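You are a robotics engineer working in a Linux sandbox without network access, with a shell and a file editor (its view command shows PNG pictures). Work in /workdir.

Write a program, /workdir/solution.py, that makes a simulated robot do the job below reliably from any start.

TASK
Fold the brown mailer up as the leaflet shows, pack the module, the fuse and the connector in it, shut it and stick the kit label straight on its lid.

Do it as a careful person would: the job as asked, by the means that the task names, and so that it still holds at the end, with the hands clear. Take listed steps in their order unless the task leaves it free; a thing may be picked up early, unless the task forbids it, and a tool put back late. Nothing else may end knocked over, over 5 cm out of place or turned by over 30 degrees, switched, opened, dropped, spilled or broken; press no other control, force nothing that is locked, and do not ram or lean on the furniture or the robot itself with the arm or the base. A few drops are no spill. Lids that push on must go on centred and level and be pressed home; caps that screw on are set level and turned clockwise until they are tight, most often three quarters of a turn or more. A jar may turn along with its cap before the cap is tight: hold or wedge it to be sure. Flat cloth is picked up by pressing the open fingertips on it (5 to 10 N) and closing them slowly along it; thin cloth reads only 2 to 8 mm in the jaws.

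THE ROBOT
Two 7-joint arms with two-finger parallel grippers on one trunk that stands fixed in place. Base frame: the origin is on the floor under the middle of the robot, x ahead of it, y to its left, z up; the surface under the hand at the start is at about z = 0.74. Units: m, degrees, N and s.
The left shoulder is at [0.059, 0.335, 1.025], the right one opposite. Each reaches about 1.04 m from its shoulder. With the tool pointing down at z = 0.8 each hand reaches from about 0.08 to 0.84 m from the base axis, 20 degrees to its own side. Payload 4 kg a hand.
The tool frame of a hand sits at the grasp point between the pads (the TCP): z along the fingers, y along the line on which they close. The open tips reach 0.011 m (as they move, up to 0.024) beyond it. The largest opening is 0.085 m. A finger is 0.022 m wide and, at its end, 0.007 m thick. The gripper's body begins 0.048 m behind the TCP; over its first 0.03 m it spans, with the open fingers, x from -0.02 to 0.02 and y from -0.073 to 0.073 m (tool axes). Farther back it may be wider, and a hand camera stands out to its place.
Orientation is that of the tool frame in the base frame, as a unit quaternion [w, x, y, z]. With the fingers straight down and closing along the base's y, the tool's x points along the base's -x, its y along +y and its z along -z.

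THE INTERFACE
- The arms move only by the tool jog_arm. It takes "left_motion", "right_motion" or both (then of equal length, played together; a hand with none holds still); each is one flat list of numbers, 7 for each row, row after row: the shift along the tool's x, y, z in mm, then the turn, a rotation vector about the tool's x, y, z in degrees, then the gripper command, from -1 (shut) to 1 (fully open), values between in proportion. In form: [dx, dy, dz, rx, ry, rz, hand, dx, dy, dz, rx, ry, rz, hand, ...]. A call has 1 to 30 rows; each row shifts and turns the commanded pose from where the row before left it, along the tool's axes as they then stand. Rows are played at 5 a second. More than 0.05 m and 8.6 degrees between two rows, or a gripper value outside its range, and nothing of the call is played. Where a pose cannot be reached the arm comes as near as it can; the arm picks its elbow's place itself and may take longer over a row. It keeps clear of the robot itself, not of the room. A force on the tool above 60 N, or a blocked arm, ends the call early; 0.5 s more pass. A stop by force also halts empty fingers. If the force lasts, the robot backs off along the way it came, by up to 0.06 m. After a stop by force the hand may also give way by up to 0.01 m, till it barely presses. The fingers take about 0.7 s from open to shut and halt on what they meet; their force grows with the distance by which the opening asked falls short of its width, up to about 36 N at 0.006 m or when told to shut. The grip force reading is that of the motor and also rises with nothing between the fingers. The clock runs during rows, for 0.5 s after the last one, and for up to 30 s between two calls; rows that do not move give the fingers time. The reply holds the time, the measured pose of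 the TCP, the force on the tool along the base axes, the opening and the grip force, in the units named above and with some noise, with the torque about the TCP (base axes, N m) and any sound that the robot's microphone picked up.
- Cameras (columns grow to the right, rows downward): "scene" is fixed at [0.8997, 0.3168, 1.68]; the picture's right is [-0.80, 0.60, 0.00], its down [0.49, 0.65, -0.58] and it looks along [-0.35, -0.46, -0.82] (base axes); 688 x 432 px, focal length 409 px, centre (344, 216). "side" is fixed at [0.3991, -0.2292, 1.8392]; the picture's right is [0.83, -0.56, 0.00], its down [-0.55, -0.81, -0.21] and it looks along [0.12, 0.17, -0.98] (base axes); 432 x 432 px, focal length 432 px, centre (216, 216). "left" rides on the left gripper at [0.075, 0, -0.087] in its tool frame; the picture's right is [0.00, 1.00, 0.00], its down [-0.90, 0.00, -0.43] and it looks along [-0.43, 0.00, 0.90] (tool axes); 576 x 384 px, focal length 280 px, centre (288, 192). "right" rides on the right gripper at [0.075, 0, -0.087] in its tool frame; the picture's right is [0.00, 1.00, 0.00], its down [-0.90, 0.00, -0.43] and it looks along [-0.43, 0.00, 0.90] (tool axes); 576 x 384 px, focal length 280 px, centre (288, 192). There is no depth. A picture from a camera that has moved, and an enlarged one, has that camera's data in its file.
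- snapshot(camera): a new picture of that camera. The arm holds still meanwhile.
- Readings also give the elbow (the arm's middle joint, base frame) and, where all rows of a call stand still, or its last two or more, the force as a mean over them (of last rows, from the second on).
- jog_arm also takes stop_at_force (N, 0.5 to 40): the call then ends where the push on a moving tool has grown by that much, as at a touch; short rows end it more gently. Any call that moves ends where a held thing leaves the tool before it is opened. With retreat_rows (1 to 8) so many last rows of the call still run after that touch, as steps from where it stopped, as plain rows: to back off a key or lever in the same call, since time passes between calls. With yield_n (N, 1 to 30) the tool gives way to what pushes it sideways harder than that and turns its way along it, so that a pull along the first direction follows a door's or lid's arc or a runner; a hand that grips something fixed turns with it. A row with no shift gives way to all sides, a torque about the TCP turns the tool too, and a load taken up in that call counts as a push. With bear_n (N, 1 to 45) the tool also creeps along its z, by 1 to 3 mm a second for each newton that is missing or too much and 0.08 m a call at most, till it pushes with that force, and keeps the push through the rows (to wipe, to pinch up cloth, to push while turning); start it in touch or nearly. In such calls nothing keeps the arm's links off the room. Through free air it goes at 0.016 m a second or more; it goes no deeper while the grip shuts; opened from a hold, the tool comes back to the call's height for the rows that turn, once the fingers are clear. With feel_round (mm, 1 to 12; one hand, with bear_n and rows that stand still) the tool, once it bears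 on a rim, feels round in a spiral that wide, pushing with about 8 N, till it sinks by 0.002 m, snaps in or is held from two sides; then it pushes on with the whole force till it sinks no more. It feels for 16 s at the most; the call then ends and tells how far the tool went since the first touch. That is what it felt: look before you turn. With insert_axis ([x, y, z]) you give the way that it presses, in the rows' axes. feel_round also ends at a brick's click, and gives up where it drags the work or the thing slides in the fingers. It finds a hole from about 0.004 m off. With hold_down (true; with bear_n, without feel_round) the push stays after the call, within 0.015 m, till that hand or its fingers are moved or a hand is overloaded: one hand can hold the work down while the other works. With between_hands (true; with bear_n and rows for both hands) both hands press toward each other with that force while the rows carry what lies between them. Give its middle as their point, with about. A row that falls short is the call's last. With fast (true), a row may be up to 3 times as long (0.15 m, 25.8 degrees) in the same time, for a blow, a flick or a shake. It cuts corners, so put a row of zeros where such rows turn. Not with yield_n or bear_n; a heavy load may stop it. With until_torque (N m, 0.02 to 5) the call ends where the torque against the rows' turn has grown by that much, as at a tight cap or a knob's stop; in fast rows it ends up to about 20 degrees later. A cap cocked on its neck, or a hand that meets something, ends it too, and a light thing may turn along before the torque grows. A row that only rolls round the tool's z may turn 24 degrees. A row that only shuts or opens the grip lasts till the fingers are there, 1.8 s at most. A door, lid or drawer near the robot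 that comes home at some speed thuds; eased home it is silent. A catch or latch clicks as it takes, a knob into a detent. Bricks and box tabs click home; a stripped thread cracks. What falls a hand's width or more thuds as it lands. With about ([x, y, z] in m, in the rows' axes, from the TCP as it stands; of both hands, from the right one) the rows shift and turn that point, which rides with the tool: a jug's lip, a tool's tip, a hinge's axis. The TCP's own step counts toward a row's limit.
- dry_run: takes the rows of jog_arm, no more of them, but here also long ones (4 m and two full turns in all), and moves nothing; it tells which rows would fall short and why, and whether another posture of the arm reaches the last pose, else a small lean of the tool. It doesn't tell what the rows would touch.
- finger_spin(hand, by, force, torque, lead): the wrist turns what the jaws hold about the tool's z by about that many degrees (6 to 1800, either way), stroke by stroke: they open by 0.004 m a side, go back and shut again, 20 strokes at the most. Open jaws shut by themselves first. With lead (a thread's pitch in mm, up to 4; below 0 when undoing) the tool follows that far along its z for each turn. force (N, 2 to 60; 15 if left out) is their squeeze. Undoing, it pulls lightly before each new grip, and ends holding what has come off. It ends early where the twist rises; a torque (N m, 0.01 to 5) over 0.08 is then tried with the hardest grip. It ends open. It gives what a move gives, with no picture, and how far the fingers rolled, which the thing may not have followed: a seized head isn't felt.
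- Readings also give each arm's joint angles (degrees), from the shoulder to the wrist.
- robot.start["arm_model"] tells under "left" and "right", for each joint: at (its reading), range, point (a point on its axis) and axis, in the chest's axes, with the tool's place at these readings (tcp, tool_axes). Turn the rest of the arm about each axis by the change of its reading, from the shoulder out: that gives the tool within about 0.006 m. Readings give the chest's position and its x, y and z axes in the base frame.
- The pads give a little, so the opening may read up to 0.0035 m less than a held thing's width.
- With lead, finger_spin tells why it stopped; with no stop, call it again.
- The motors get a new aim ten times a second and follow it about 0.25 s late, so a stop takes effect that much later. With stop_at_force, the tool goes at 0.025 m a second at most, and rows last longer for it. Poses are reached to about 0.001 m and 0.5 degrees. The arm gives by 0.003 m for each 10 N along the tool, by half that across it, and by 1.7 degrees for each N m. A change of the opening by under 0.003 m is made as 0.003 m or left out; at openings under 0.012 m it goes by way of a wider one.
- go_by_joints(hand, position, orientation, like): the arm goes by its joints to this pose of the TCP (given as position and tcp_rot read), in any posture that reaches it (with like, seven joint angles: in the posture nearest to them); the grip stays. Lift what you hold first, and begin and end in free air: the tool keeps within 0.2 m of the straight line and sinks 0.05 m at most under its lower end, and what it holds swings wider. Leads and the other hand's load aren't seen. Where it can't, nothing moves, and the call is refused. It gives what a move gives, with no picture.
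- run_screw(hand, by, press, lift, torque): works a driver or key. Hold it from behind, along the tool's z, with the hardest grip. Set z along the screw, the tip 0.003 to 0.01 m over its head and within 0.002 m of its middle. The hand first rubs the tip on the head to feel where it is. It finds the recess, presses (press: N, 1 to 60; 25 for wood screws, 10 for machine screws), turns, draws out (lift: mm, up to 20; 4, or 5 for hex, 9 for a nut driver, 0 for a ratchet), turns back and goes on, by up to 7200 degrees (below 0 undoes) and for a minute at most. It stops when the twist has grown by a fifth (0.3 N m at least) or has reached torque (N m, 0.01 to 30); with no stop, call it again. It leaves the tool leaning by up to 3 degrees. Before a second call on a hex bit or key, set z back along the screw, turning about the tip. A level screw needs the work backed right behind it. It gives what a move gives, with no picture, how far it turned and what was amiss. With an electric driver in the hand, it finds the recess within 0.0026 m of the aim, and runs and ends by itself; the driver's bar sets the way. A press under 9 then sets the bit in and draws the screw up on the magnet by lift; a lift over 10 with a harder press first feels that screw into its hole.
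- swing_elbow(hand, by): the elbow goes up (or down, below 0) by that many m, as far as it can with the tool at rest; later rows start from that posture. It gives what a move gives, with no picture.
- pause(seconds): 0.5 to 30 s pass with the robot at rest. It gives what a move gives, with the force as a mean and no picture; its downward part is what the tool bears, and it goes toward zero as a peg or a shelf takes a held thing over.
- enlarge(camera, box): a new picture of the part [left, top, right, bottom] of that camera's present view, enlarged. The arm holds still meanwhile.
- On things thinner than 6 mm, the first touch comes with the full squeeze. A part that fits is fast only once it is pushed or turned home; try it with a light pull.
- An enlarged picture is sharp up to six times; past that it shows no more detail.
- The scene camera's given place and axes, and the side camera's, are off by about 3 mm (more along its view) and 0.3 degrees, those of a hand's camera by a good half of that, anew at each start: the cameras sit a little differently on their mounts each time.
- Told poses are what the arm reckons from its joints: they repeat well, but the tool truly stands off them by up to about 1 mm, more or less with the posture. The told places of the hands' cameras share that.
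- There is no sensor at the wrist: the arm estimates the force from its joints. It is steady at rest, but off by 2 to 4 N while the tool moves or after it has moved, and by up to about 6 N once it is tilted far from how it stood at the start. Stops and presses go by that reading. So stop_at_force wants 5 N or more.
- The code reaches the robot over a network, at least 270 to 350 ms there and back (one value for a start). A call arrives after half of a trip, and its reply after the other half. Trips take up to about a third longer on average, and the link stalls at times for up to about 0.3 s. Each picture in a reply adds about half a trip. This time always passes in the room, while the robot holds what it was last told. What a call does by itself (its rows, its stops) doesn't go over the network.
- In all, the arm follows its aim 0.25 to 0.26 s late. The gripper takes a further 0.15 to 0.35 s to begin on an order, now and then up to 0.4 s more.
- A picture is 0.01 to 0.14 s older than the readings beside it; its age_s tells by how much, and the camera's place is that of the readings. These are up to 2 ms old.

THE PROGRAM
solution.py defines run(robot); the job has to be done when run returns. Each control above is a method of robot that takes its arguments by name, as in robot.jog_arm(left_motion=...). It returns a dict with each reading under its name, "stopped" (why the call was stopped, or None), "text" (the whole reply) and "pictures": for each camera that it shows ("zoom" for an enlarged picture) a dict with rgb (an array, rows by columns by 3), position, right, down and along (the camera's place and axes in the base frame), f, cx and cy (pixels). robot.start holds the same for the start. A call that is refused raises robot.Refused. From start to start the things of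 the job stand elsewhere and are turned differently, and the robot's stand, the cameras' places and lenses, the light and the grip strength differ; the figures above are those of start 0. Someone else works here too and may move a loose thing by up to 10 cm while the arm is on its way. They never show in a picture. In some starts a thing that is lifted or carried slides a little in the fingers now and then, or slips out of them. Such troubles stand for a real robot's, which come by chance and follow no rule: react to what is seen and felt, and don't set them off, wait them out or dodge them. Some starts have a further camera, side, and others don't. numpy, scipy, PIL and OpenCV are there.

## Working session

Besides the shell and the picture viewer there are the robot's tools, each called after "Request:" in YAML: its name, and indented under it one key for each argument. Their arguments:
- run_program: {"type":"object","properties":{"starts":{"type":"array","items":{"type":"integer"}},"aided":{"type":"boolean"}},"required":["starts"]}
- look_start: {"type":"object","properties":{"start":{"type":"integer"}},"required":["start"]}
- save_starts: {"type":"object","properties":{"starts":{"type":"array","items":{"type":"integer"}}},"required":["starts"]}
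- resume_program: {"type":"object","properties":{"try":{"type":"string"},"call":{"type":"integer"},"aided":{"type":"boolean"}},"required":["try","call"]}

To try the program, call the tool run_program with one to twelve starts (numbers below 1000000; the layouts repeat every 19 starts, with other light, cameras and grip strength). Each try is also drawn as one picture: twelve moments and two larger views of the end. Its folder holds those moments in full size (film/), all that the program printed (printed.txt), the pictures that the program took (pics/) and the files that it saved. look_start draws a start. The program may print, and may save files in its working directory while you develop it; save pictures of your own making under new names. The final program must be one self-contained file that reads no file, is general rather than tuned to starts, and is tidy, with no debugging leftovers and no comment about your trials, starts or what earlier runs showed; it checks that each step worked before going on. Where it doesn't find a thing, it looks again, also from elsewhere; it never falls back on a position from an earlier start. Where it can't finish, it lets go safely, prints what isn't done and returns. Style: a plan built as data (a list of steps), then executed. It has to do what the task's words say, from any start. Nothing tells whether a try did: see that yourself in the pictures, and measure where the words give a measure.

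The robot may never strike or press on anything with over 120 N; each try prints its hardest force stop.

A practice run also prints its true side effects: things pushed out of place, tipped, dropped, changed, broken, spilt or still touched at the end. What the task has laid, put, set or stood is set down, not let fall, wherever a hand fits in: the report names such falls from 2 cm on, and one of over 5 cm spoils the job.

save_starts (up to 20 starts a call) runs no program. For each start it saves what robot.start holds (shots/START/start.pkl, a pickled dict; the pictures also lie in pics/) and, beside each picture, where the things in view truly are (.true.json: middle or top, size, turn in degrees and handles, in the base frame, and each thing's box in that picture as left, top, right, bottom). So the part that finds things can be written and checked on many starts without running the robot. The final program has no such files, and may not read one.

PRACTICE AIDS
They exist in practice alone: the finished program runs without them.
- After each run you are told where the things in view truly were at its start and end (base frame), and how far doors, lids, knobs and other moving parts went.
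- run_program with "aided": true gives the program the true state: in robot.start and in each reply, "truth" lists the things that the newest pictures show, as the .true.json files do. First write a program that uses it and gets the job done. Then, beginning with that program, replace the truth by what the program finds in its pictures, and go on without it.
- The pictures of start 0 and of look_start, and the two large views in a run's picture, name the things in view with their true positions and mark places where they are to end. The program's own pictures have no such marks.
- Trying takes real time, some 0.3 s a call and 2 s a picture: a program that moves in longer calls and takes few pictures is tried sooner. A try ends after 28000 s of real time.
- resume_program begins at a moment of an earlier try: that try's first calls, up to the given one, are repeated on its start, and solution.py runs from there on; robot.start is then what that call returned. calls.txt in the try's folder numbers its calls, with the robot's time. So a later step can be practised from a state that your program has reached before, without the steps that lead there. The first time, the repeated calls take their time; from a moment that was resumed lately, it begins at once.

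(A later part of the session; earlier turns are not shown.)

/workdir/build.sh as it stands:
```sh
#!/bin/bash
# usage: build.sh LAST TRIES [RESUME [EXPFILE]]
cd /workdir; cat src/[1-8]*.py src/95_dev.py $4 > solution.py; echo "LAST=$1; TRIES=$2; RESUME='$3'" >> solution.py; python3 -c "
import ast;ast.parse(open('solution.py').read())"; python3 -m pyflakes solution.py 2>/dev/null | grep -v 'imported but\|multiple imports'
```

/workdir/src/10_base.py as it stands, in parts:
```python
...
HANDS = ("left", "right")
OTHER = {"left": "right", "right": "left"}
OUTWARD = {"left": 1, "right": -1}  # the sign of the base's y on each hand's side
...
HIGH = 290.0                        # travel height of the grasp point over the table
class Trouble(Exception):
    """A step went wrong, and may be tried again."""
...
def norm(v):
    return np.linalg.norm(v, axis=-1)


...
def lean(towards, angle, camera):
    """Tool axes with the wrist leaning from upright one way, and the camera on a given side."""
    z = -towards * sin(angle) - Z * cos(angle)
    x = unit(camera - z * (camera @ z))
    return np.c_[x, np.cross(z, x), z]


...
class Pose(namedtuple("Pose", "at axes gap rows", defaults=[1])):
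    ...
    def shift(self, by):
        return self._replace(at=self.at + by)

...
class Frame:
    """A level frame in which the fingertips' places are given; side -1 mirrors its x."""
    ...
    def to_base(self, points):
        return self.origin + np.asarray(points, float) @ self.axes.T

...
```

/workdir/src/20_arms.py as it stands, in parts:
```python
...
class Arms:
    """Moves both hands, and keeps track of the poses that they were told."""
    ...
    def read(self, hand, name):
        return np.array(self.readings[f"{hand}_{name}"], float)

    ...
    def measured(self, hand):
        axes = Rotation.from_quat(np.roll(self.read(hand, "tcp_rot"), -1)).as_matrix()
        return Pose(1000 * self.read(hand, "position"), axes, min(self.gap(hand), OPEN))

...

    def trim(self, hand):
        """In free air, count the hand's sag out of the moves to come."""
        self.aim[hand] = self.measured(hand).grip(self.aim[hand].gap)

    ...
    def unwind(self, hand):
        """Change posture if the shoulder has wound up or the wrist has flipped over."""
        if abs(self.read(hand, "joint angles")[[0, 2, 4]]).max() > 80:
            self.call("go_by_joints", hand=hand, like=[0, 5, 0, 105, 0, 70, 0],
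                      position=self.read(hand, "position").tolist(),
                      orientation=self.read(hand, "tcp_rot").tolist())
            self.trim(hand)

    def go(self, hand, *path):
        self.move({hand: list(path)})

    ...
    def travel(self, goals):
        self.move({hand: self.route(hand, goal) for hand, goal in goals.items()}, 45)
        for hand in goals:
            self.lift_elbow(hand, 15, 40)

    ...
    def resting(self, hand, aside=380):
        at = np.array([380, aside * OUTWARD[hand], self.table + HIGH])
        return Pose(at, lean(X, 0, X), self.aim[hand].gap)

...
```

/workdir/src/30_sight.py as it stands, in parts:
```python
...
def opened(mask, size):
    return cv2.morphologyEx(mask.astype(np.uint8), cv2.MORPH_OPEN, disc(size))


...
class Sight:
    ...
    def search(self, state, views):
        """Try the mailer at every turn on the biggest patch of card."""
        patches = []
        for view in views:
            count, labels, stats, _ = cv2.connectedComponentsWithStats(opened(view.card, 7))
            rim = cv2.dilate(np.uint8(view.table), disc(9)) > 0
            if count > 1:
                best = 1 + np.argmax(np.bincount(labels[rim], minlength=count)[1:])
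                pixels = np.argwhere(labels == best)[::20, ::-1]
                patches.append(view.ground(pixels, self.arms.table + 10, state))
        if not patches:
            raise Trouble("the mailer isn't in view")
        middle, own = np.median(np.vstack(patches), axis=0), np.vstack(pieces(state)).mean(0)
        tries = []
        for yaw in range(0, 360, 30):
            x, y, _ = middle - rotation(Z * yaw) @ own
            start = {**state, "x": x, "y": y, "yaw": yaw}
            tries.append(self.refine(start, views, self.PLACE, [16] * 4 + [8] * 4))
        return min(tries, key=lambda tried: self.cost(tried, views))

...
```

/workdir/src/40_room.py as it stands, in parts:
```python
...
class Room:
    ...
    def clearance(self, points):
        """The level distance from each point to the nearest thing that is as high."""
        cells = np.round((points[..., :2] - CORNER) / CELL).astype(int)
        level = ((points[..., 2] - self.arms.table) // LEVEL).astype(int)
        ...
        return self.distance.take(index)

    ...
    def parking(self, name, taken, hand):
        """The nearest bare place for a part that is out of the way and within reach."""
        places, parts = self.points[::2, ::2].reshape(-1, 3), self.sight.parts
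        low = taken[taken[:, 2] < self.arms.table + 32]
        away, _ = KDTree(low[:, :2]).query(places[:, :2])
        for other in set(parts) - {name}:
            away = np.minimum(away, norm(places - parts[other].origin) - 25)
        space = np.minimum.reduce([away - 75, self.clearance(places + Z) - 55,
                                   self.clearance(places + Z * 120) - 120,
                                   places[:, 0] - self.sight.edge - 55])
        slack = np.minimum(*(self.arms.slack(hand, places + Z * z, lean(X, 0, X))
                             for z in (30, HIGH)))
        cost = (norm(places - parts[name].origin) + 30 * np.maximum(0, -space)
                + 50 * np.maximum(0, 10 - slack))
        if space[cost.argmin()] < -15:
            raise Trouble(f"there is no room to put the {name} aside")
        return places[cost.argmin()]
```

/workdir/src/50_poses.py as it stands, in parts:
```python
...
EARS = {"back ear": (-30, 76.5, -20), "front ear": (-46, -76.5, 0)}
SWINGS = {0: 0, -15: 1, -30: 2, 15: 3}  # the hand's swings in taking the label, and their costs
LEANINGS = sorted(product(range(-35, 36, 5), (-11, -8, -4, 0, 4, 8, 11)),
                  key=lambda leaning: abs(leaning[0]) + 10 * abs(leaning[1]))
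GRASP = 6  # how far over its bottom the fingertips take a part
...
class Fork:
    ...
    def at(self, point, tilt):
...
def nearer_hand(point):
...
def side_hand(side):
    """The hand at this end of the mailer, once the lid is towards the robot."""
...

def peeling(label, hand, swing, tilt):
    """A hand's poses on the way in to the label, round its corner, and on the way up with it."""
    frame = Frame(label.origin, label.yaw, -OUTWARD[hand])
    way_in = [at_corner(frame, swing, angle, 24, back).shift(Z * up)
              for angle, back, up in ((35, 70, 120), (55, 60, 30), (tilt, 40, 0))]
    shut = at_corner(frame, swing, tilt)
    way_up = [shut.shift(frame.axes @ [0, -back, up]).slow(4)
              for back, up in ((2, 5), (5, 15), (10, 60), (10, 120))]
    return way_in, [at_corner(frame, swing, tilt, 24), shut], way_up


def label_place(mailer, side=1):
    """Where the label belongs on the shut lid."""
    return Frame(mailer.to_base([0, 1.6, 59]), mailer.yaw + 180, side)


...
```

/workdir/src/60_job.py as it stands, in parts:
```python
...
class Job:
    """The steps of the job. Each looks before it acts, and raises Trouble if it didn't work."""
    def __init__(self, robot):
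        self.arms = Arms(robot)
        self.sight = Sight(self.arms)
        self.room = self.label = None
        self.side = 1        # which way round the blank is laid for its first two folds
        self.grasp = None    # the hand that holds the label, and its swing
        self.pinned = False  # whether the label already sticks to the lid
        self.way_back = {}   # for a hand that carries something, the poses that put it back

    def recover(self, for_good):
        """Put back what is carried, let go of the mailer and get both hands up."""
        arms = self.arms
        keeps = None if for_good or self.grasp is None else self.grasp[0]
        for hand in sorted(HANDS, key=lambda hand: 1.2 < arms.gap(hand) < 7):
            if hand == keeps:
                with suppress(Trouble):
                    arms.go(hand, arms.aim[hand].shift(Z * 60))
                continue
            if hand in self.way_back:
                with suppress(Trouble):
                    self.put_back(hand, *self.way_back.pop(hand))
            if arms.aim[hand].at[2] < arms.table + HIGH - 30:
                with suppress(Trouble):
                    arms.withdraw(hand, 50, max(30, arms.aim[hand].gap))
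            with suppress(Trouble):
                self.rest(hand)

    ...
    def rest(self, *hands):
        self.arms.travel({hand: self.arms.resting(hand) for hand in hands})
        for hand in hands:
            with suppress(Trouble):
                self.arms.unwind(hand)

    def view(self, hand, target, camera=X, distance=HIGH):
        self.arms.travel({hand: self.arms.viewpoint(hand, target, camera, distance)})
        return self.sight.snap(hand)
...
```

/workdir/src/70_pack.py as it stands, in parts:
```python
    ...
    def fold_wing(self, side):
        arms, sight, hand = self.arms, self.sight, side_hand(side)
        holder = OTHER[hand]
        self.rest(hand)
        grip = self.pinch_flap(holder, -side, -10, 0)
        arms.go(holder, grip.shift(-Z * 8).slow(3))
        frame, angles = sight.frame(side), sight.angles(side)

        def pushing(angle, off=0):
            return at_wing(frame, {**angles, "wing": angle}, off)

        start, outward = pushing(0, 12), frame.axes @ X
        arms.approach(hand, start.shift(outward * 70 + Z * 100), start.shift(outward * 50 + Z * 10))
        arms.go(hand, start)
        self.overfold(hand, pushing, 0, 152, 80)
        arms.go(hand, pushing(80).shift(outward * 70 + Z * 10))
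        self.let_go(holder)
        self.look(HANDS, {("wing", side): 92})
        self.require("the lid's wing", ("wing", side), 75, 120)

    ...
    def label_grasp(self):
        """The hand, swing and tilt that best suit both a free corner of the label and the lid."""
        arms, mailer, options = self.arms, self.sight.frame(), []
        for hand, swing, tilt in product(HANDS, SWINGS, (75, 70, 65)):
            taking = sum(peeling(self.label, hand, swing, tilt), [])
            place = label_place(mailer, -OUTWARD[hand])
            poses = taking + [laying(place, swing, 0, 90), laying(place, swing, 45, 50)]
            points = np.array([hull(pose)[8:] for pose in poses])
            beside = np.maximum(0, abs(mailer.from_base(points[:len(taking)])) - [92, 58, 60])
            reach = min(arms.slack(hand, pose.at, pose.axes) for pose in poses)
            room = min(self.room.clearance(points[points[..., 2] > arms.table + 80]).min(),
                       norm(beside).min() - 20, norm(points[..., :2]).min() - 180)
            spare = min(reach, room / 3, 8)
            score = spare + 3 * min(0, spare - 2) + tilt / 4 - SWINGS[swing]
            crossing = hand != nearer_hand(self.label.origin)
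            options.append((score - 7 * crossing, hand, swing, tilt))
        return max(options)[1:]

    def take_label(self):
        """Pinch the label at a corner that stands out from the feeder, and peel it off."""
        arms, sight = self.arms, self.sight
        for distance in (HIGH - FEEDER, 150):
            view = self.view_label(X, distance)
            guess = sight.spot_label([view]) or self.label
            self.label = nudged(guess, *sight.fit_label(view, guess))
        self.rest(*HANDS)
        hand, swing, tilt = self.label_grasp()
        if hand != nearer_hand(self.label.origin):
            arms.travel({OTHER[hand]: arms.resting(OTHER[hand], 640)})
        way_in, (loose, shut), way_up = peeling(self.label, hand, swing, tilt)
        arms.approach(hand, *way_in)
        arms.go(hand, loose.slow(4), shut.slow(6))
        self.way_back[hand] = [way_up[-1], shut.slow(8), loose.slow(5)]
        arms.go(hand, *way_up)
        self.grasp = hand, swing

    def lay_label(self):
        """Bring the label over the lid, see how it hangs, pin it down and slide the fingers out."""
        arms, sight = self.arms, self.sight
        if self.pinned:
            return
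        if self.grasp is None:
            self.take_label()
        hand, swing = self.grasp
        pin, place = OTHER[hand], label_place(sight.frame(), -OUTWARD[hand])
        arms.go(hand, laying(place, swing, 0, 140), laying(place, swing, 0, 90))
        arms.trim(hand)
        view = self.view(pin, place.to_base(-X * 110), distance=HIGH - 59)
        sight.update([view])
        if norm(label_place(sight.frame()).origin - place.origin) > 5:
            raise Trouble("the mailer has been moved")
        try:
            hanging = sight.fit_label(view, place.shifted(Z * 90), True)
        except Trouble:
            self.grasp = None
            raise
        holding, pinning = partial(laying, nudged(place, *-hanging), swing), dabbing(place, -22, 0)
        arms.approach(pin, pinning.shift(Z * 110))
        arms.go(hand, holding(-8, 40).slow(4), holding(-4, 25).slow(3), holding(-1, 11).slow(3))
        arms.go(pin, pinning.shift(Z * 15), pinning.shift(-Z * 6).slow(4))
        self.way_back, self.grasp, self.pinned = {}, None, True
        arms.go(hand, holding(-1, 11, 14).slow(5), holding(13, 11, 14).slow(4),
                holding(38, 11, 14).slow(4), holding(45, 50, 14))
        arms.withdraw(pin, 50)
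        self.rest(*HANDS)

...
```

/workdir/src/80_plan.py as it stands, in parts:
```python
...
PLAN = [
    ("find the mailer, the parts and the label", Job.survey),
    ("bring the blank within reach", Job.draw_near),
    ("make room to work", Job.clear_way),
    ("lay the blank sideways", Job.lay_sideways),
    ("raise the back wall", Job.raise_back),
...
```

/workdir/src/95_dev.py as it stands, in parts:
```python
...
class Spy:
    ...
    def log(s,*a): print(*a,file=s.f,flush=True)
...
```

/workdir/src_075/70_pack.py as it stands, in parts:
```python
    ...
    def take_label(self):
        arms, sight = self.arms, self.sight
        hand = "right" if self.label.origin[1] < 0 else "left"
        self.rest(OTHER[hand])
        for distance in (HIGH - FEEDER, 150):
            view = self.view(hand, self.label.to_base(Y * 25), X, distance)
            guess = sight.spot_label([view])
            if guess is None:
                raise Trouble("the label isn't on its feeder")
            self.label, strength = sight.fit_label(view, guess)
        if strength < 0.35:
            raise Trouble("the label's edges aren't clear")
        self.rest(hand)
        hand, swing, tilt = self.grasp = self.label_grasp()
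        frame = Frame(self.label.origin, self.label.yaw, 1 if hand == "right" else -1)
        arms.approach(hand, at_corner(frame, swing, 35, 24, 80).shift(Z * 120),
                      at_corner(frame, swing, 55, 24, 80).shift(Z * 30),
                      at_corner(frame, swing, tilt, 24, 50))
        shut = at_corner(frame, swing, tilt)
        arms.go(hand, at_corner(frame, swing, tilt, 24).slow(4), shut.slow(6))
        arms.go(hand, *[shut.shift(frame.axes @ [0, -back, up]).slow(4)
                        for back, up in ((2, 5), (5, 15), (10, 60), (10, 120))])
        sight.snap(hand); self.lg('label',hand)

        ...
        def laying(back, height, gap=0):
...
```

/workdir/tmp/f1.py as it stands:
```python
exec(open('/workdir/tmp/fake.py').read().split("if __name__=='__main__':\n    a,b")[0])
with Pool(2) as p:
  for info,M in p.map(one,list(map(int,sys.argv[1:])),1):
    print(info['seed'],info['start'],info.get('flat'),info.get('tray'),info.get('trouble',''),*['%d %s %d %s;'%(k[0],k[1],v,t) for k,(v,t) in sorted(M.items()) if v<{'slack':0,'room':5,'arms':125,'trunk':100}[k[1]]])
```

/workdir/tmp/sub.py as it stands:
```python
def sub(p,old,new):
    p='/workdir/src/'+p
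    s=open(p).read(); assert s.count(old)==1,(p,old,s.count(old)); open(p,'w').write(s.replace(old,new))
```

View /workdir/tmp/a.png

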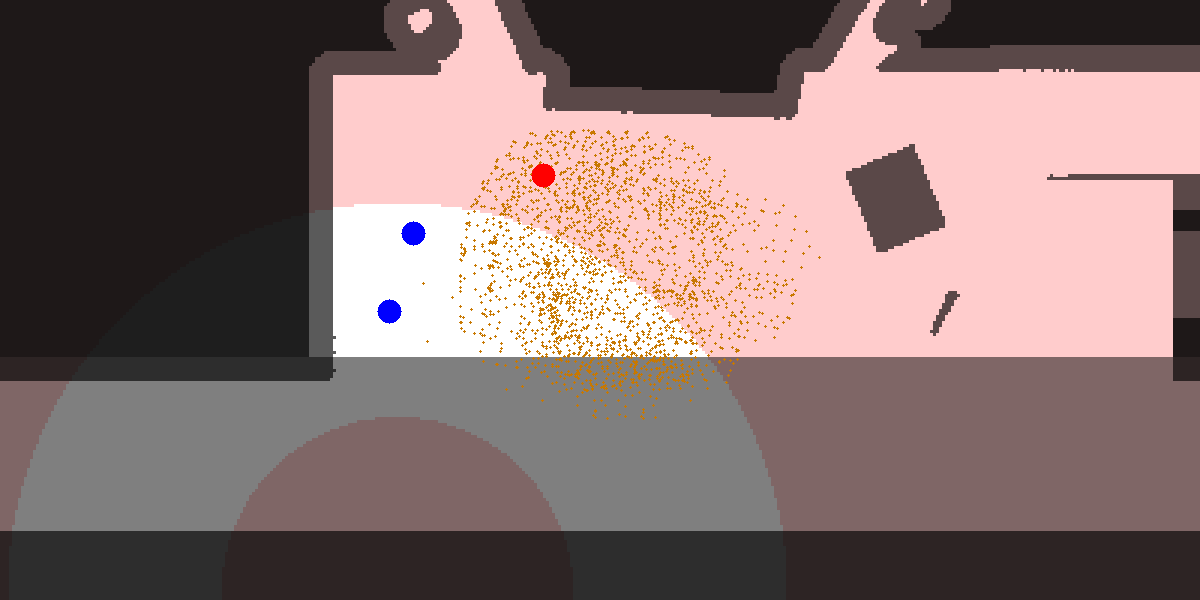

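```bash
cd /workdir; cp -r src src_v1; python3 - <<'E'
import sys; sys.path.insert(0,'tmp')
from sub import sub
sub('30_sight.py','count, labels, stats, _ = cv2.connectedComponentsWithStats(opened(view.card, 7))','count, labels = cv2.connectedComponents(opened(view.card, 7))')
sub('60_job.py','''        arms, sight, hand = self.arms, self.sight, side_hand(side)

        def see(ears):''','''        sight, hand = self.sight, side_hand(side)

        def see(ears):''')
sub('40_room.py','''        for other in set(parts) - {name}:
            away = np.minimum(away, norm(places - parts[other].origin) - 25)
        space = np.minimum.reduce([away - 75, self.clearance(places + Z) - 55,
                                   self.clearance(places + Z * 120) - 120,
                                   places[:, 0] - self.sight.edge - 55])
        slack = np.minimum(*(self.arms.slack(hand, places + Z * z, lean(X, 0, X))
                             for z in (30, HIGH)))
        cost = (norm(places - parts[name].origin) + 30 * np.maximum(0, -space)
                + 50 * np.maximum(0, 10 - slack))
        if space[cost.argmin()] < -15:
            raise Trouble(f"there is no room to put the {name} aside")
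        return places[cost.argmin()]
''','''        others = [norm(places - parts[other].origin) - 100 for other in parts if other != name]
        bare = np.minimum.reduce([self.clearance(places + Z) - 55,
                                  places[:, 0] - self.sight.edge - 55, *others])
        space = np.minimum.reduce([bare, away - 75, self.clearance(places + Z * 120) / 2 - 60])
        slack = np.minimum(*(self.arms.slack(hand, places + Z * z, lean(X, 0, X))
                             for z in (30, HIGH)))
        cost = (norm(places - parts[name].origin) + 30 * np.maximum(0, -space)
                + 50 * np.maximum(0, 10 - slack))
        return places[np.where(bare > -15, cost, np.inf).argmin()]
''')
# the label's grasp
sub('50_poses.py','''SWINGS = {0: 0, -15: 1, -30: 2, 15: 3}  # the hand's swings in taking the label, and their costs
''','''SWINGS = {0: 0, -15: 1, -30: 2, 15: 3}  # the hand's swings in taking the label, and their costs
Grasp = namedtuple("Grasp", "hand side swing tilt")  # side tells at which corner of the label
''')
sub('50_poses.py','''def peeling(label, hand, swing, tilt):
    """A hand's poses on the way in to the label, round its corner, and on the way up with it."""
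    frame = Frame(label.origin, label.yaw, -OUTWARD[hand])
''','''def peeling(label, grasp):
    """A hand's poses on the way in to the label, round its corner, and on the way up with it."""
    _, side, swing, tilt = grasp
    frame = Frame(label.origin, label.yaw, side)
''')
sub('50_poses.py','''def label_place(mailer, side=1):
    """Where the label belongs on the shut lid."""
    return Frame(mailer.to_base([0, 1.6, 59]), mailer.yaw + 180, side)
''','''def label_place(mailer, hand="right", side=1):
    """Where the label belongs on the shut lid, turned so that its held corner is by that hand."""
    return Frame(mailer.to_base([0, 1.6, 59]), mailer.yaw + 90 - 90 * side * OUTWARD[hand], side)
''')
sub('60_job.py',"# the hand that holds the label, and its swing","# how the label is held")
sub('60_job.py',"self.grasp[0]","self.grasp.hand")
sub('70_pack.py','''        """The hand, swing and tilt that best suit both a free corner of the label and the lid."""
        arms, mailer, options = self.arms, self.sight.frame(), []
        for hand, swing, tilt in product(HANDS, SWINGS, (75, 70, 65)):
            taking = sum(peeling(self.label, hand, swing, tilt), [])
            place = label_place(mailer, -OUTWARD[hand])
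''','''        """The grasp that best suits both a free corner of the label and the lid."""
        arms, mailer, options = self.arms, self.sight.frame(), []
        for grasp in map(Grasp._make, product(HANDS, (1, -1), SWINGS, (75, 70, 65))):
            hand, side, swing, tilt = grasp
            taking, place = sum(peeling(self.label, grasp), []), label_place(mailer, hand, side)
''')
sub('70_pack.py','''            crossing = hand != nearer_hand(self.label.origin)
            options.append((score - 7 * crossing, hand, swing, tilt))
        return max(options)[1:]
''','''            crossing, turning = hand != nearer_hand(self.label.origin), side == OUTWARD[hand]
            options.append((score - 7 * crossing - 30 * turning, grasp))
        return max(options)[1]
''')
sub('70_pack.py','''        hand, swing, tilt = self.label_grasp()
''','''        grasp = self.label_grasp()
        hand = grasp.hand
''')
sub('70_pack.py',"peeling(self.label, hand, swing, tilt)\n        arms.approach","peeling(self.label, grasp)\n        arms.approach")
sub('70_pack.py',"self.grasp = hand, swing\n","self.grasp = grasp\n")
sub('70_pack.py','''        hand, swing = self.grasp
        pin, place = OTHER[hand], label_place(sight.frame(), -OUTWARD[hand])
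''','''        hand, side, swing, _ = self.grasp
        pin, place = OTHER[hand], label_place(sight.frame(), hand, side)
''')
sub('60_job.py','''        self.arms.travel({hand: self.arms.resting(hand) for hand in hands})
        for hand in hands:
            with suppress(Trouble):
                self.arms.unwind(hand)
''','''        try:
            self.arms.travel({hand: self.arms.resting(hand) for hand in hands})
        finally:
            for hand in hands:
                with suppress(Trouble):
                    self.arms.unwind(hand)
''')
sub('20_arms.py','''        """Change posture if the shoulder has wound up or the wrist has flipped over."""
        if abs(self.read(hand, "joint angles")[[0, 2, 4]]).max() > 80:''','''        """In free air, change posture if the shoulder has wound up or the wrist has flipped."""
        if self.is_up(hand) and abs(self.read(hand, "joint angles")[[0, 2, 4]]).max() > 80:''')
sub('20_arms.py','''    def trim(self, hand):''','''    def is_up(self, hand):
        return self.aim[hand].at[2] > self.table + HIGH - 30

    def trim(self, hand):''')
sub('60_job.py',"if arms.aim[hand].at[2] < arms.table + HIGH - 30:","if not arms.is_up(hand):")
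E
export OMP_NUM_THREADS=1 OPENBLAS_NUM_THREADS=1; python3 tmp/f1.py 2060 2033 2075 2095 16 18 6 8 | cut -c1-400
```

```text
2060 (555, -162, -59) (565, -42, -1) (495, -12, 'right', -1, 0, 75)  20 slack -1 r:lay_label;
2033 (666, -46, 109) (576, -6, 1) (476, -16, 'right', -1, 0, 75)  20 slack -5 r:lay_label;
2075 (481, -97, -116) (551, -17, 1) (461, -47, 'right', -1, 0, 75)  20 slack -7 r:lay_label;
2095 (552, -86, -70) (582, -16, -1) (502, 4, 'right', 1, -15, 75)  2 room -5 l:set_down<park<put_aside<clear_way; 15 room -5 l:pick<pack<pack;
16 (354, 113, -108) (424, -7, -1) (454, 83, 'right', 1, 15, 75) 
18 (615, 11, 139) (575, -9, 1) (495, -9, 'left', -1, -15, 70) 
6 (419, 85, -116) (459, -15, -1) (409, 15, 'left', -1, 0, 65) 
8 (389, 10, -60) (459, 0, -1) (429, 40, 'right', 1, -15, 75) 
```

```bash
cd /workdir; grep -n "== 2[01]\|grasp" runs/097_start94/log.txt runs/097_start63/log.txt; cat > exp/a.py <<'E'
GRASP_AS=Grasp('right',-1,0,75)
def PRE(job):
    t0=Job.take_label
    def take(self):
        t0(self); job.log('joints',self.arms.read('right','joint angles'))
        self.arms.go('right',peeling(Frame([655,-528,815],-66),self.grasp)[2][-1]); job.log('joints',self.arms.read('right','joint angles'))
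    Job.take_label=take
    p0=Job.press_label
    def press(self):
        for h in HANDS: self.log('joints',h,self.arms.read(h,'joint angles'))
        p0(self)
    PLAN[-1]=(PLAN[-1][0],press)
E
./build.sh 21 3 097_start94/state20.pkl exp/a.py
```

```text
runs/097_start94/log.txt:97:== 20 lay the label on the lid #440 t=1163 [23, 28, 141] [23, -27, 140]
runs/097_start94/log.txt:100:  #447 grasp ('right', -15, 65)
runs/097_start94/log.txt:103:== 21 press the label down #461 t=1225 [8, 33, 144] [9, -33, 144]
runs/097_start63/log.txt:115:== 20 lay the label on the lid #451 t=1212 [14, 30, 144] [14, -25, 143]
runs/097_start63/log.txt:120:  #459 grasp ('right', 0, 65)
runs/097_start63/log.txt:123:== 21 press the label down #473 t=1273 [9, 33, 145] [9, -32, 144]
```

Request:
resume_program:
  try: "097_start94"
  call: 440
  aided: true

```text
start 94: the program ran to its end; ended at 1301 s after 46 calls; force stops 0; side effects: none; picture: runs/103_start94/film.png
truly, at the start (base frame, m): brown mailer middle [0.615, 0.012, 0.741], turned 139.0 degrees; module middle [0.575, 0.318, 0.749], turned -41.0 degrees; brown mailer inside top [0.612, 0.009, 0.743], turned 139.0 degrees; fuse middle [0.722, 0.195, 0.75], turned -73.0 degrees; connector middle [0.454, 0.239, 0.751], turned 91.0 degrees; kit label middle [0.728, -0.336, 0.815], turned -80.0 degrees; brown mailer tuck flap middle [0.452, -0.177, 0.741], turned to -0.0 degrees (shut 90.0, open 0.0); brown mailer lid middle [0.504, -0.117, 0.741], turned to -0.0 degrees (shut 90.0, open 0.0); brown mailer right lid wing middle [0.427, -0.051, 0.741], turned to 0.0 degrees (shut 90.0, open 0.0); brown mailer back wall middle [0.559, -0.053, 0.741], turned to -0.0 degrees (shut 90.0, open 0.0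); brown mailer right back ear middle [0.475, 0.021, 0.741], turned to 0.0 degrees (shut 90.0, open 0.0); brown mailer left lid wing middle [0.58, -0.183, 0.741], turned to 0.0 degrees (shut 90.0, open 0.0); brown mailer right inner wall middle [0.475, 0.132, 0.741], turned to 0.0 degrees (shut 90.0, open 0.0); brown mailer right wall top middle [0.499, 0.111, 0.741], turned to 0.0 degrees (shut 90.0, open 0.0); brown mailer right front ear middle [0.585, 0.149, 0.741], turned to -0.0 degrees (shut 90.0, open 0.0); brown mailer left back ear middle [0.645, -0.125, 0.741], turned to 0.0 degrees (shut 90.0, open 0.0)
truly, at the end (base frame, m): brown mailer middle [0.519, 0.006, 0.741], turned 90.0 degrees; module middle [0.517, 0.004, 0.752], turned -1.0 degrees; brown mailer inside top [0.515, 0.006, 0.743], turned 90.0 degrees; fuse middle [0.518, -0.047, 0.753], turned 0.0 degrees; connector middle [0.518, 0.059, 0.754], turned 179.0 degrees; kit label middle [0.519, 0.004, 0.799], turned 88.0 degrees; brown mailer right wall top middle [0.519, 0.094, 0.799], turned to 93.1 degrees (shut 90.0, open 0.0); brown mailer left wall top middle [0.519, -0.082, 0.799], turned to 90.9 degrees (shut 90.0, open 0.0); brown mailer right back ear middle [0.488, 0.094, 0.769], turned to 89.5 degrees (shut 90.0, open 0.0); brown mailer right outer wall middle [0.519, 0.097, 0.771], turned to 89.5 degrees (shut 90.0, open 0.0); brown mailer left back ear middle [0.488, -0.081, 0.769], turned to 89.5 degrees (shut 90.0, open 0.0); brown mailer right inner wall middle [0.519, 0.09, 0.771], turned to 86.1 degrees (shut 90.0, open 0.0); brown mailer right lid wing middle [0.519, 0.084, 0.776], turned to 93.3 degrees (shut 90.0, open 0.0); brown mailer left outer wall middle [0.519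, -0.085, 0.771], turned to 89.5 degrees (shut 90.0, open 0.0); brown mailer left inner wall middle [0.519, -0.078, 0.771], turned to 88.4 degrees (shut 90.0, open 0.0); brown mailer left lid wing middle [0.519, -0.073, 0.776], turned to 91.3 degrees (shut 90.0, open 0.0)
truly, parts that move: brown mailer tuck flap turns from 90 (shut) to 0 (open) degrees: -0 at the start, -0.8 to 102.4 on the way, 88.3 at the end; brown mailer lid turns from 90 (shut) to 0 (open) degrees: -0 at the start, -19.7 to 91.3 on the way, 91.2 at the end; brown mailer right lid wing turns from 90 (shut) to 0 (open) degrees: 0 at the start, -6.2 to 159.5 on the way, 93.3 at the end; brown mailer back wall turns from 90 (shut) to 0 (open) degrees: -0 at the start, -0 to 148.9 on the way, 91.2 at the end; brown mailer right back ear turns from 90 (shut) to 0 (open) degrees: 0 at the start, -36.5 to 154.3 on the way, 89.5 at the end; brown mailer left lid wing turns from 90 (shut) to 0 (open) degrees: 0 at the start, -1.4 to 154.6 on the way, 91.3 at the end; brown mailer right inner wall turns from 90 (shut) to 0 (open) degrees: 0 at the start, 0 to 99.4 on the way, 86.1 at the end; brown mailer right wall top turns from 90 (shut) to 0 (open) degrees: 0 at the start, 0 to 98.7 on the way, 93.1 at the end
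20 trouble: the right hand can't reach its pose
```

```bash
cd /workdir; cut -c1-250 runs/103_start94/log.txt | head -50
```

```text
== 20 lay the label on the lid #441 t=1164 [23, 28, 141] [23, -27, 140]
  #444 label fit [3.1, 3.3, 3.6]
  #447 label fit [3.1, 3.1, 3.6]
  #448 grasp Grasp(hand='right', side=-1, swing=0, tilt=75)
  #451 swing right [39, -7, 106]
  #451 right hand  row 1 elbows [0.0861, 0.336, 1.4451] [0.39, -0.0709, 1.0611] at [0.3791, 0.3797, 1.03] [0.6894, -0.257, 0.8212]
joints [ 39.   69.6  25.6  52.4  46.4  89.  -28. ]
joints [ 38.3  52.9  37.5 109.7  80.3  45.8 -63.5]
  #455 right hand  row 8 (row 8: joint 4 at its end (1 is at the shoulder); short by 0.021 m and 7.0 degrees) elbows [0.0859, 0.3358, 1.445] [0.3279, -0.324, 1.349] at [0.3791, 0.3796, 1.03] [0.5826, -0.3353, 0.9444]
  #456 right hand  row 1 (row 1: joint 4 at its end (1 is at the shoulder); short by 0.018 m and 6.0 degrees) elbows [0.0859, 0.3358, 1.445] [0.3409, -0.3829, 1.3329] at [0.3791, 0.3796, 1.03] [0.582, -0.3313, 0.944]
  #457 right hand  row 1 (row 1: joint 4 at its end (1 is at the shoulder); short by 0.016 m and 5.0 degrees) elbows [0.0859, 0.3358, 1.445] [0.3539, -0.441, 1.3041] at [0.3791, 0.3796, 1.03] [0.5812, -0.3279, 0.9439]
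  #458 swing right [35, -44, 130]
  #458 right hand  row 1 elbows [0.0859, 0.3358, 1.445] [0.3539, -0.441, 1.3041] at [0.3791, 0.3796, 1.03] [0.5813, -0.3277, 0.944]
  #459 right hand  row 1 (row 1: joint 4 at its end (1 is at the shoulder); short by 0.015 m and 5.0 degrees) elbows [0.0859, 0.3358, 1.445] [0.3711, -0.5072, 1.246] at [0.3791, 0.3797, 1.03] [0.5815, -0.3243, 0.9443]
  #460 swing right [37, -50, 126]
  #460 right hand  row 1 elbows [0.0859, 0.3358, 1.445] [0.367, -0.4951, 1.2612] at [0.3791, 0.3796, 1.03] [0.5815, -0.3241, 0.9444]
  #461 right hand  row 1 (row 1: joint 4 at its end (1 is at the shoulder); short by 0.014 m and 5.0 degrees) elbows [0.0859, 0.3358, 1.445] [0.3789, -0.5431, 1.1969] at [0.3791, 0.3796, 1.03] [0.5817, -0.3225, 0.9448]
  #462 swing right [37, -52, 124]
  #462 right hand  row 1 elbows [0.0859, 0.3358, 1.445] [0.3709, -0.5191, 1.235] at [0.3791, 0.3797, 1.03] [0.5816, -0.3223, 0.9449]
  #463 right hand  row 1 (row 1: joint 4 at its end (1 is at the shoulder); short by 0.008 m and 3.0 degrees) elbows [0.0859, 0.3358, 1.445] [0.3911, -0.583, 1.087] at [0.3791, 0.3796, 1.03] [0.5824, -0.3144, 0.9447]
  #463 TROUBLE the right hand can't reach its pose ['lay_label', 'go', 'move']
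  #468 l (518,7,89) err -0.7 0.7 -0.6 mis 0 L90/91
  #468 label fit [-3.8, 2.3, -1.6]
  #475 JOINTS jog_arm right [44, 5, 57, 107, 176, -70, -158]
  #476 JOINTS jog_arm right [52, 5, 67, 108, 175, -70, -164]
  #477 JOINTS go_by_joints right [-6, 4, 4, 106, 0, 70, 9]
== 21 press the label down #477 t=1263 [9, 33, 144] [9, -34, 145]
joints left [  4.7   3.5  15.  106.4  -1.1  70.2  10.6]
joints right [ -5.8   3.6   3.5 106.3  -0.2  69.8   9.4]
  #486 l (520,7,90) err 0.7 0.5 -0.3 mis 0 L90/91
  #486 label fit [1.2, 0.2, -2.1]
== end #486 t=1300
```

```bash
cd /workdir; python3 - <<'E'
import sys; sys.path.insert(0,'tmp')
from sub import sub
sub('70_pack.py','''        arms.go(hand, laying(place, swing, 0, 140), laying(place, swing, 0, 90))
''','''        wide = X * 130 * (side == OUTWARD[hand])  # a long turn needs room before the shoulder
        arms.go(hand, laying(place, swing, 0, 140).shift(wide), laying(place, swing, 0, 90))
''')
E
export OMP_NUM_THREADS=1 OPENBLAS_NUM_THREADS=1; python3 tmp/f1.py 2060 2033 2075 | cut -c1-400; ./build.sh 21 3 097_start94/state20.pkl exp/a.py
```

```text
2060 (555, -162, -59) (565, -42, -1) (495, -12, 'right', -1, 0, 75) 
2033 (666, -46, 109) (576, -6, 1) (476, -16, 'right', -1, 0, 75) 
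2075 (481, -97, -116) (551, -17, 1) (461, -47, 'right', -1, 0, 75) 
```

Request:
resume_program:
  try: "097_start94"
  call: 440
  aided: true

```text
start 94: the program ran to its end; ended at 1272 s after 35 calls; force stops 0; side effects: none; picture: runs/104_start94/film.png
truly, at the start (base frame, m): brown mailer middle [0.615, 0.012, 0.741], turned 139.0 degrees; module middle [0.575, 0.318, 0.749], turned -41.0 degrees; brown mailer inside top [0.612, 0.009, 0.743], turned 139.0 degrees; fuse middle [0.722, 0.195, 0.75], turned -73.0 degrees; connector middle [0.454, 0.239, 0.751], turned 91.0 degrees; kit label middle [0.728, -0.336, 0.815], turned -80.0 degrees; brown mailer tuck flap middle [0.452, -0.177, 0.741], turned to -0.0 degrees (shut 90.0, open 0.0); brown mailer lid middle [0.504, -0.117, 0.741], turned to -0.0 degrees (shut 90.0, open 0.0); brown mailer right lid wing middle [0.427, -0.051, 0.741], turned to 0.0 degrees (shut 90.0, open 0.0); brown mailer back wall middle [0.559, -0.053, 0.741], turned to -0.0 degrees (shut 90.0, open 0.0); brown mailer right back ear middle [0.475, 0.021, 0.741], turned to 0.0 degrees (shut 90.0, open 0.0); brown mailer left lid wing middle [0.58, -0.183, 0.741], turned to 0.0 degrees (shut 90.0, open 0.0); brown mailer right inner wall middle [0.475, 0.132, 0.741], turned to 0.0 degrees (shut 90.0, open 0.0); brown mailer right wall top middle [0.499, 0.111, 0.741], turned to 0.0 degrees (shut 90.0, open 0.0); brown mailer right front ear middle [0.585, 0.149, 0.741], turned to -0.0 degrees (shut 90.0, open 0.0); brown mailer left back ear middle [0.645, -0.125, 0.741], turned to 0.0 degrees (shut 90.0, open 0.0)
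truly, at the end (base frame, m): kit label middle [0.519, 0.001, 0.799], turned 87.0 degrees; brown mailer right wall top middle [0.52, 0.094, 0.799], turned to 93.1 degrees (shut 90.0, open 0.0); brown mailer left wall top middle [0.519, -0.082, 0.799], turned to 90.9 degrees (shut 90.0, open 0.0); brown mailer right outer wall middle [0.52, 0.097, 0.771], turned to 89.5 degrees (shut 90.0, open 0.0); brown mailer right inner wall middle [0.52, 0.09, 0.771], turned to 86.1 degrees (shut 90.0, open 0.0); brown mailer right lid wing middle [0.519, 0.084, 0.776], turned to 93.3 degrees (shut 90.0, open 0.0); brown mailer left outer wall middle [0.519, -0.085, 0.771], turned to 89.5 degrees (shut 90.0, open 0.0); brown mailer left inner wall middle [0.519, -0.078, 0.771], turned to 88.4 degrees (shut 90.0, open 0.0); brown mailer left lid wing middle [0.519, -0.073, 0.776], turned to 91.3 degrees (shut 90.0, open 0.0); brown mailer right front ear middle [0.552, 0.094, 0.77], turned to 89.5 degrees (shut 90.0, open 0.0)
truly, parts that move: brown mailer tuck flap turns from 90 (shut) to 0 (open) degrees: -0 at the start, -0 to 88.3 on the way, 88.3 at the end; brown mailer lid turns from 90 (shut) to 0 (open) degrees: -0 at the start, -0 to 91.3 on the way, 91.2 at the end; brown mailer right lid wing turns from 90 (shut) to 0 (open) degrees: 0 at the start, 0 to 93.3 on the way, 93.3 at the end; brown mailer back wall turns from 90 (shut) to 0 (open) degrees: -0 at the start, -0 to 91.2 on the way, 91.2 at the end; brown mailer right back ear turns from 90 (shut) to 0 (open) degrees: 0 at the start, 0 to 0 on the way, 0 at the end; brown mailer left lid wing turns from 90 (shut) to 0 (open) degrees: 0 at the start, 0 to 91.4 on the way, 91.3 at the end; brown mailer right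 inner wall turns from 90 (shut) to 0 (open) degrees: 0 at the start, 0 to 86.1 on the way, 86.1 at the end; brown mailer right wall top turns from 90 (shut) to 0 (open) degrees: 0 at the start, 0 to 93.2 on the way, 93.1 at the end
```

```bash
cd /workdir; cut -c1-250 runs/104_start94/log.txt | head -50
```

```text
== 20 lay the label on the lid #441 t=1164 [23, 28, 141] [23, -27, 140]
  #444 label fit [3.0, 3.4, 3.6]
  #447 label fit [3.3, 3.3, 3.6]
  #448 grasp Grasp(hand='right', side=-1, swing=0, tilt=75)
  #451 swing right [39, -7, 106]
  #451 right hand  row 1 elbows [0.087, 0.3359, 1.4449] [0.39, -0.071, 1.0601] at [0.3794, 0.3795, 1.0296] [0.6895, -0.2576, 0.8212]
joints [ 39.   69.8  25.4  52.5  46.9  89.1 -28.3]
joints [ 38.9  53.3  38.6 109.8  80.3  44.8 -63.7]
  #457 l (518,7,89) err -0.6 0.7 -0.6 mis 0 L90/91
  #457 label fit [-6.1, 0.7, -1.8]
  #464 JOINTS jog_arm right [46, 5, 59, 107, 175, -71, -158]
  #465 JOINTS jog_arm right [54, 5, 69, 108, 175, -71, -164]
== 21 press the label down #465 t=1236 [9, 33, 144] [9, -30, 144]
joints left [  4.8   3.4  15.2 106.4  -1.2  70.2  10.7]
joints right [  54.     4.7   68.6  107.5  175.3  -70.7 -164.1]
  #466 JOINTS jog_arm right [54, 5, 69, 108, 175, -71, -164]
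  #467 JOINTS jog_arm right [54, 5, 69, 108, 175, -71, -164]
  #468 JOINTS jog_arm right [54, 5, 68, 108, 175, -71, -164]
  #469 JOINTS jog_arm right [54, 5, 68, 108, 175, -71, -164]
  #470 JOINTS jog_arm right [54, 5, 68, 108, 175, -71, -164]
  #471 JOINTS jog_arm right [54, 5, 68, 108, 175, -71, -164]
  #472 JOINTS jog_arm right [54, 5, 68, 108, 175, -71, -164]
  #474 JOINTS jog_arm right [54, 5, 68, 108, 175, -71, -164]
  #474 l (520,7,90)  mis 0 L90/91
  #474 label fit [3.0, -0.4, -3.0]
== end #474 t=1272
```

```bash
cd /workdir; sed -n 462,480p runs/104_start94/calls.txt; cat > exp/a.py <<'E'
def EXP(job):
    A=job.arms; h='right'; job.log(A.read(h,'joint angles'),A.measured(h).at,A.aim[h].at,A.is_up(h))
    try: A.unwind(h)
    except Trouble as e: job.log('refused',e)
    job.log(A.read(h,'joint angles'))
GRASP_AS=Grasp('right',-1,0,75)
E
cat >> exp/a.py <<'E'
_E=EXP; del EXP
def PRE(job):
    t0=Job.take_label
    def take(self):
        t0(self); self.arms.go('right',peeling(Frame([655,-528,815],-66),self.grasp)[2][-1])
    Job.take_label=take
    c0=Arms.call
    def call(self,control,**k):
        try: c0(self,control,**k)
        except Trouble as e: job.log('refused',control,e,k); raise
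    Arms.call=call
    PLAN[-1]=(PLAN[-1][0],_E)
E
./build.sh 21 3 097_start94/state20.pkl exp/a.py
```

```text
462 1225.2 s jog_arm
463 1228.0 s jog_arm
464 1234.9 s jog_arm
465 1235.9 s jog_arm
466 1239.8 s jog_arm
467 1242.2 s jog_arm
468 1249.1 s jog_arm
469 1255.9 s jog_arm
470 1262.7 s jog_arm
471 1264.7 s jog_arm
472 1268.7 s jog_arm
473 1269.0 s snapshot
474 1272.1 s jog_arm
```

Request:
resume_program:
  try: "097_start94"
  call: 440
  aided: true

```text
start 94: the program ran to its end; ended at 1249 s after 27 calls; force stops 0; side effects: none; picture: runs/105_start94/film.png
truly, at the start (base frame, m): brown mailer middle [0.615, 0.012, 0.741], turned 139.0 degrees; module middle [0.575, 0.318, 0.749], turned -41.0 degrees; brown mailer inside top [0.612, 0.009, 0.743], turned 139.0 degrees; fuse middle [0.722, 0.195, 0.75], turned -73.0 degrees; connector middle [0.454, 0.239, 0.751], turned 91.0 degrees; kit label middle [0.728, -0.336, 0.815], turned -80.0 degrees; brown mailer tuck flap middle [0.452, -0.177, 0.741], turned to -0.0 degrees (shut 90.0, open 0.0); brown mailer lid middle [0.504, -0.117, 0.741], turned to -0.0 degrees (shut 90.0, open 0.0); brown mailer right lid wing middle [0.427, -0.051, 0.741], turned to 0.0 degrees (shut 90.0, open 0.0); brown mailer back wall middle [0.559, -0.053, 0.741], turned to -0.0 degrees (shut 90.0, open 0.0); brown mailer right back ear middle [0.475, 0.021, 0.741], turned to 0.0 degrees (shut 90.0, open 0.0); brown mailer left lid wing middle [0.58, -0.183, 0.741], turned to 0.0 degrees (shut 90.0, open 0.0); brown mailer right inner wall middle [0.475, 0.132, 0.741], turned to 0.0 degrees (shut 90.0, open 0.0); brown mailer right wall top middle [0.499, 0.111, 0.741], turned to 0.0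 degrees (shut 90.0, open 0.0); brown mailer right front ear middle [0.585, 0.149, 0.741], turned to -0.0 degrees (shut 90.0, open 0.0); brown mailer left back ear middle [0.645, -0.125, 0.741], turned to 0.0 degrees (shut 90.0, open 0.0)
truly, at the end (base frame, m): brown mailer middle [0.519, 0.006, 0.741], turned 90.0 degrees; kit label middle [0.519, 0.005, 0.799], turned 88.0 degrees; brown mailer right wall top middle [0.519, 0.094, 0.799], turned to 93.2 degrees (shut 90.0, open 0.0); brown mailer left wall top middle [0.519, -0.082, 0.799], turned to 90.9 degrees (shut 90.0, open 0.0); brown mailer right outer wall middle [0.519, 0.097, 0.771], turned to 89.5 degrees (shut 90.0, open 0.0); brown mailer right inner wall middle [0.519, 0.09, 0.771], turned to 86.1 degrees (shut 90.0, open 0.0); brown mailer right lid wing middle [0.519, 0.084, 0.776], turned to 93.3 degrees (shut 90.0, open 0.0); brown mailer left outer wall middle [0.519, -0.085, 0.771], turned to 89.5 degrees (shut 90.0, open 0.0); brown mailer left inner wall middle [0.519, -0.078, 0.771], turned to 88.4 degrees (shut 90.0, open 0.0); brown mailer left front ear middle [0.551, -0.081, 0.769], turned to 89.5 degrees (shut 90.0, open 0.0)
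truly, parts that move: brown mailer tuck flap turns from 90 (shut) to 0 (open) degrees: -0 at the start, -0 to 88.3 on the way, 88.3 at the end; brown mailer lid turns from 90 (shut) to 0 (open) degrees: -0 at the start, -0 to 91.3 on the way, 91.3 at the end; brown mailer right lid wing turns from 90 (shut) to 0 (open) degrees: 0 at the start, 0 to 93.3 on the way, 93.3 at the end; brown mailer back wall turns from 90 (shut) to 0 (open) degrees: -0 at the start, -0 to 91.2 on the way, 91.1 at the end; brown mailer right back ear turns from 90 (shut) to 0 (open) degrees: 0 at the start, 0 to 0 on the way, 0 at the end; brown mailer left lid wing turns from 90 (shut) to 0 (open) degrees: 0 at the start, 0 to 91.4 on the way, 91.4 at the end; brown mailer right inner wall turns from 90 (shut) to 0 (open) degrees: 0 at the start, 0 to 86.1 on the way, 86.1 at the end; brown mailer right wall top turns from 90 (shut) to 0 (open) degrees: 0 at the start, 0 to 93.2 on the way, 93.2 at the end
```

```bash
cd /workdir; cut -c1-450 runs/105_start94/log.txt | tail -12
```

```text
  #451 swing right [39, -7, 106]
  #451 right hand  row 1 elbows [0.0871, 0.336, 1.4448] [0.386, -0.066, 1.055] at [0.3791, 0.3796, 1.0299] [0.6896, -0.2554, 0.8213]
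  #457 l (519,7,89) err -0.4 0.8 -0.6 mis 0 L90/91
  #457 label fit [-2.3, 1.3, -1.5]
  #464 JOINTS jog_arm right [44, 5, 57, 107, 176, -70, -158]
  #465 JOINTS jog_arm right [51, 4, 65, 108, 175, -70, -164]
refused go_by_joints it found no way there; nothing moved {'hand': 'right', 'like': [0, 5, 0, 105, 0, 70, 0], 'position': [0.3805, -0.3793, 1.0296], 'orientation': [-0.001, 1.0, 0.001, 0.003]}
== 21 press the label down #465 t=1235 [9, 33, 144] [9, -30, 144]
[  50.8    4.5   65.2  107.5  175.4  -70.4 -164.1] [ 380.5 -379.3 1029.6] [ 380. -380. 1030.] True
  #466 JOINTS go_by_joints right [-6, 4, 4, 106, 0, 70, 10]
[ -5.6   3.6   3.6 105.9  -0.2  70.3   9.5]
== end #466 t=1249
```

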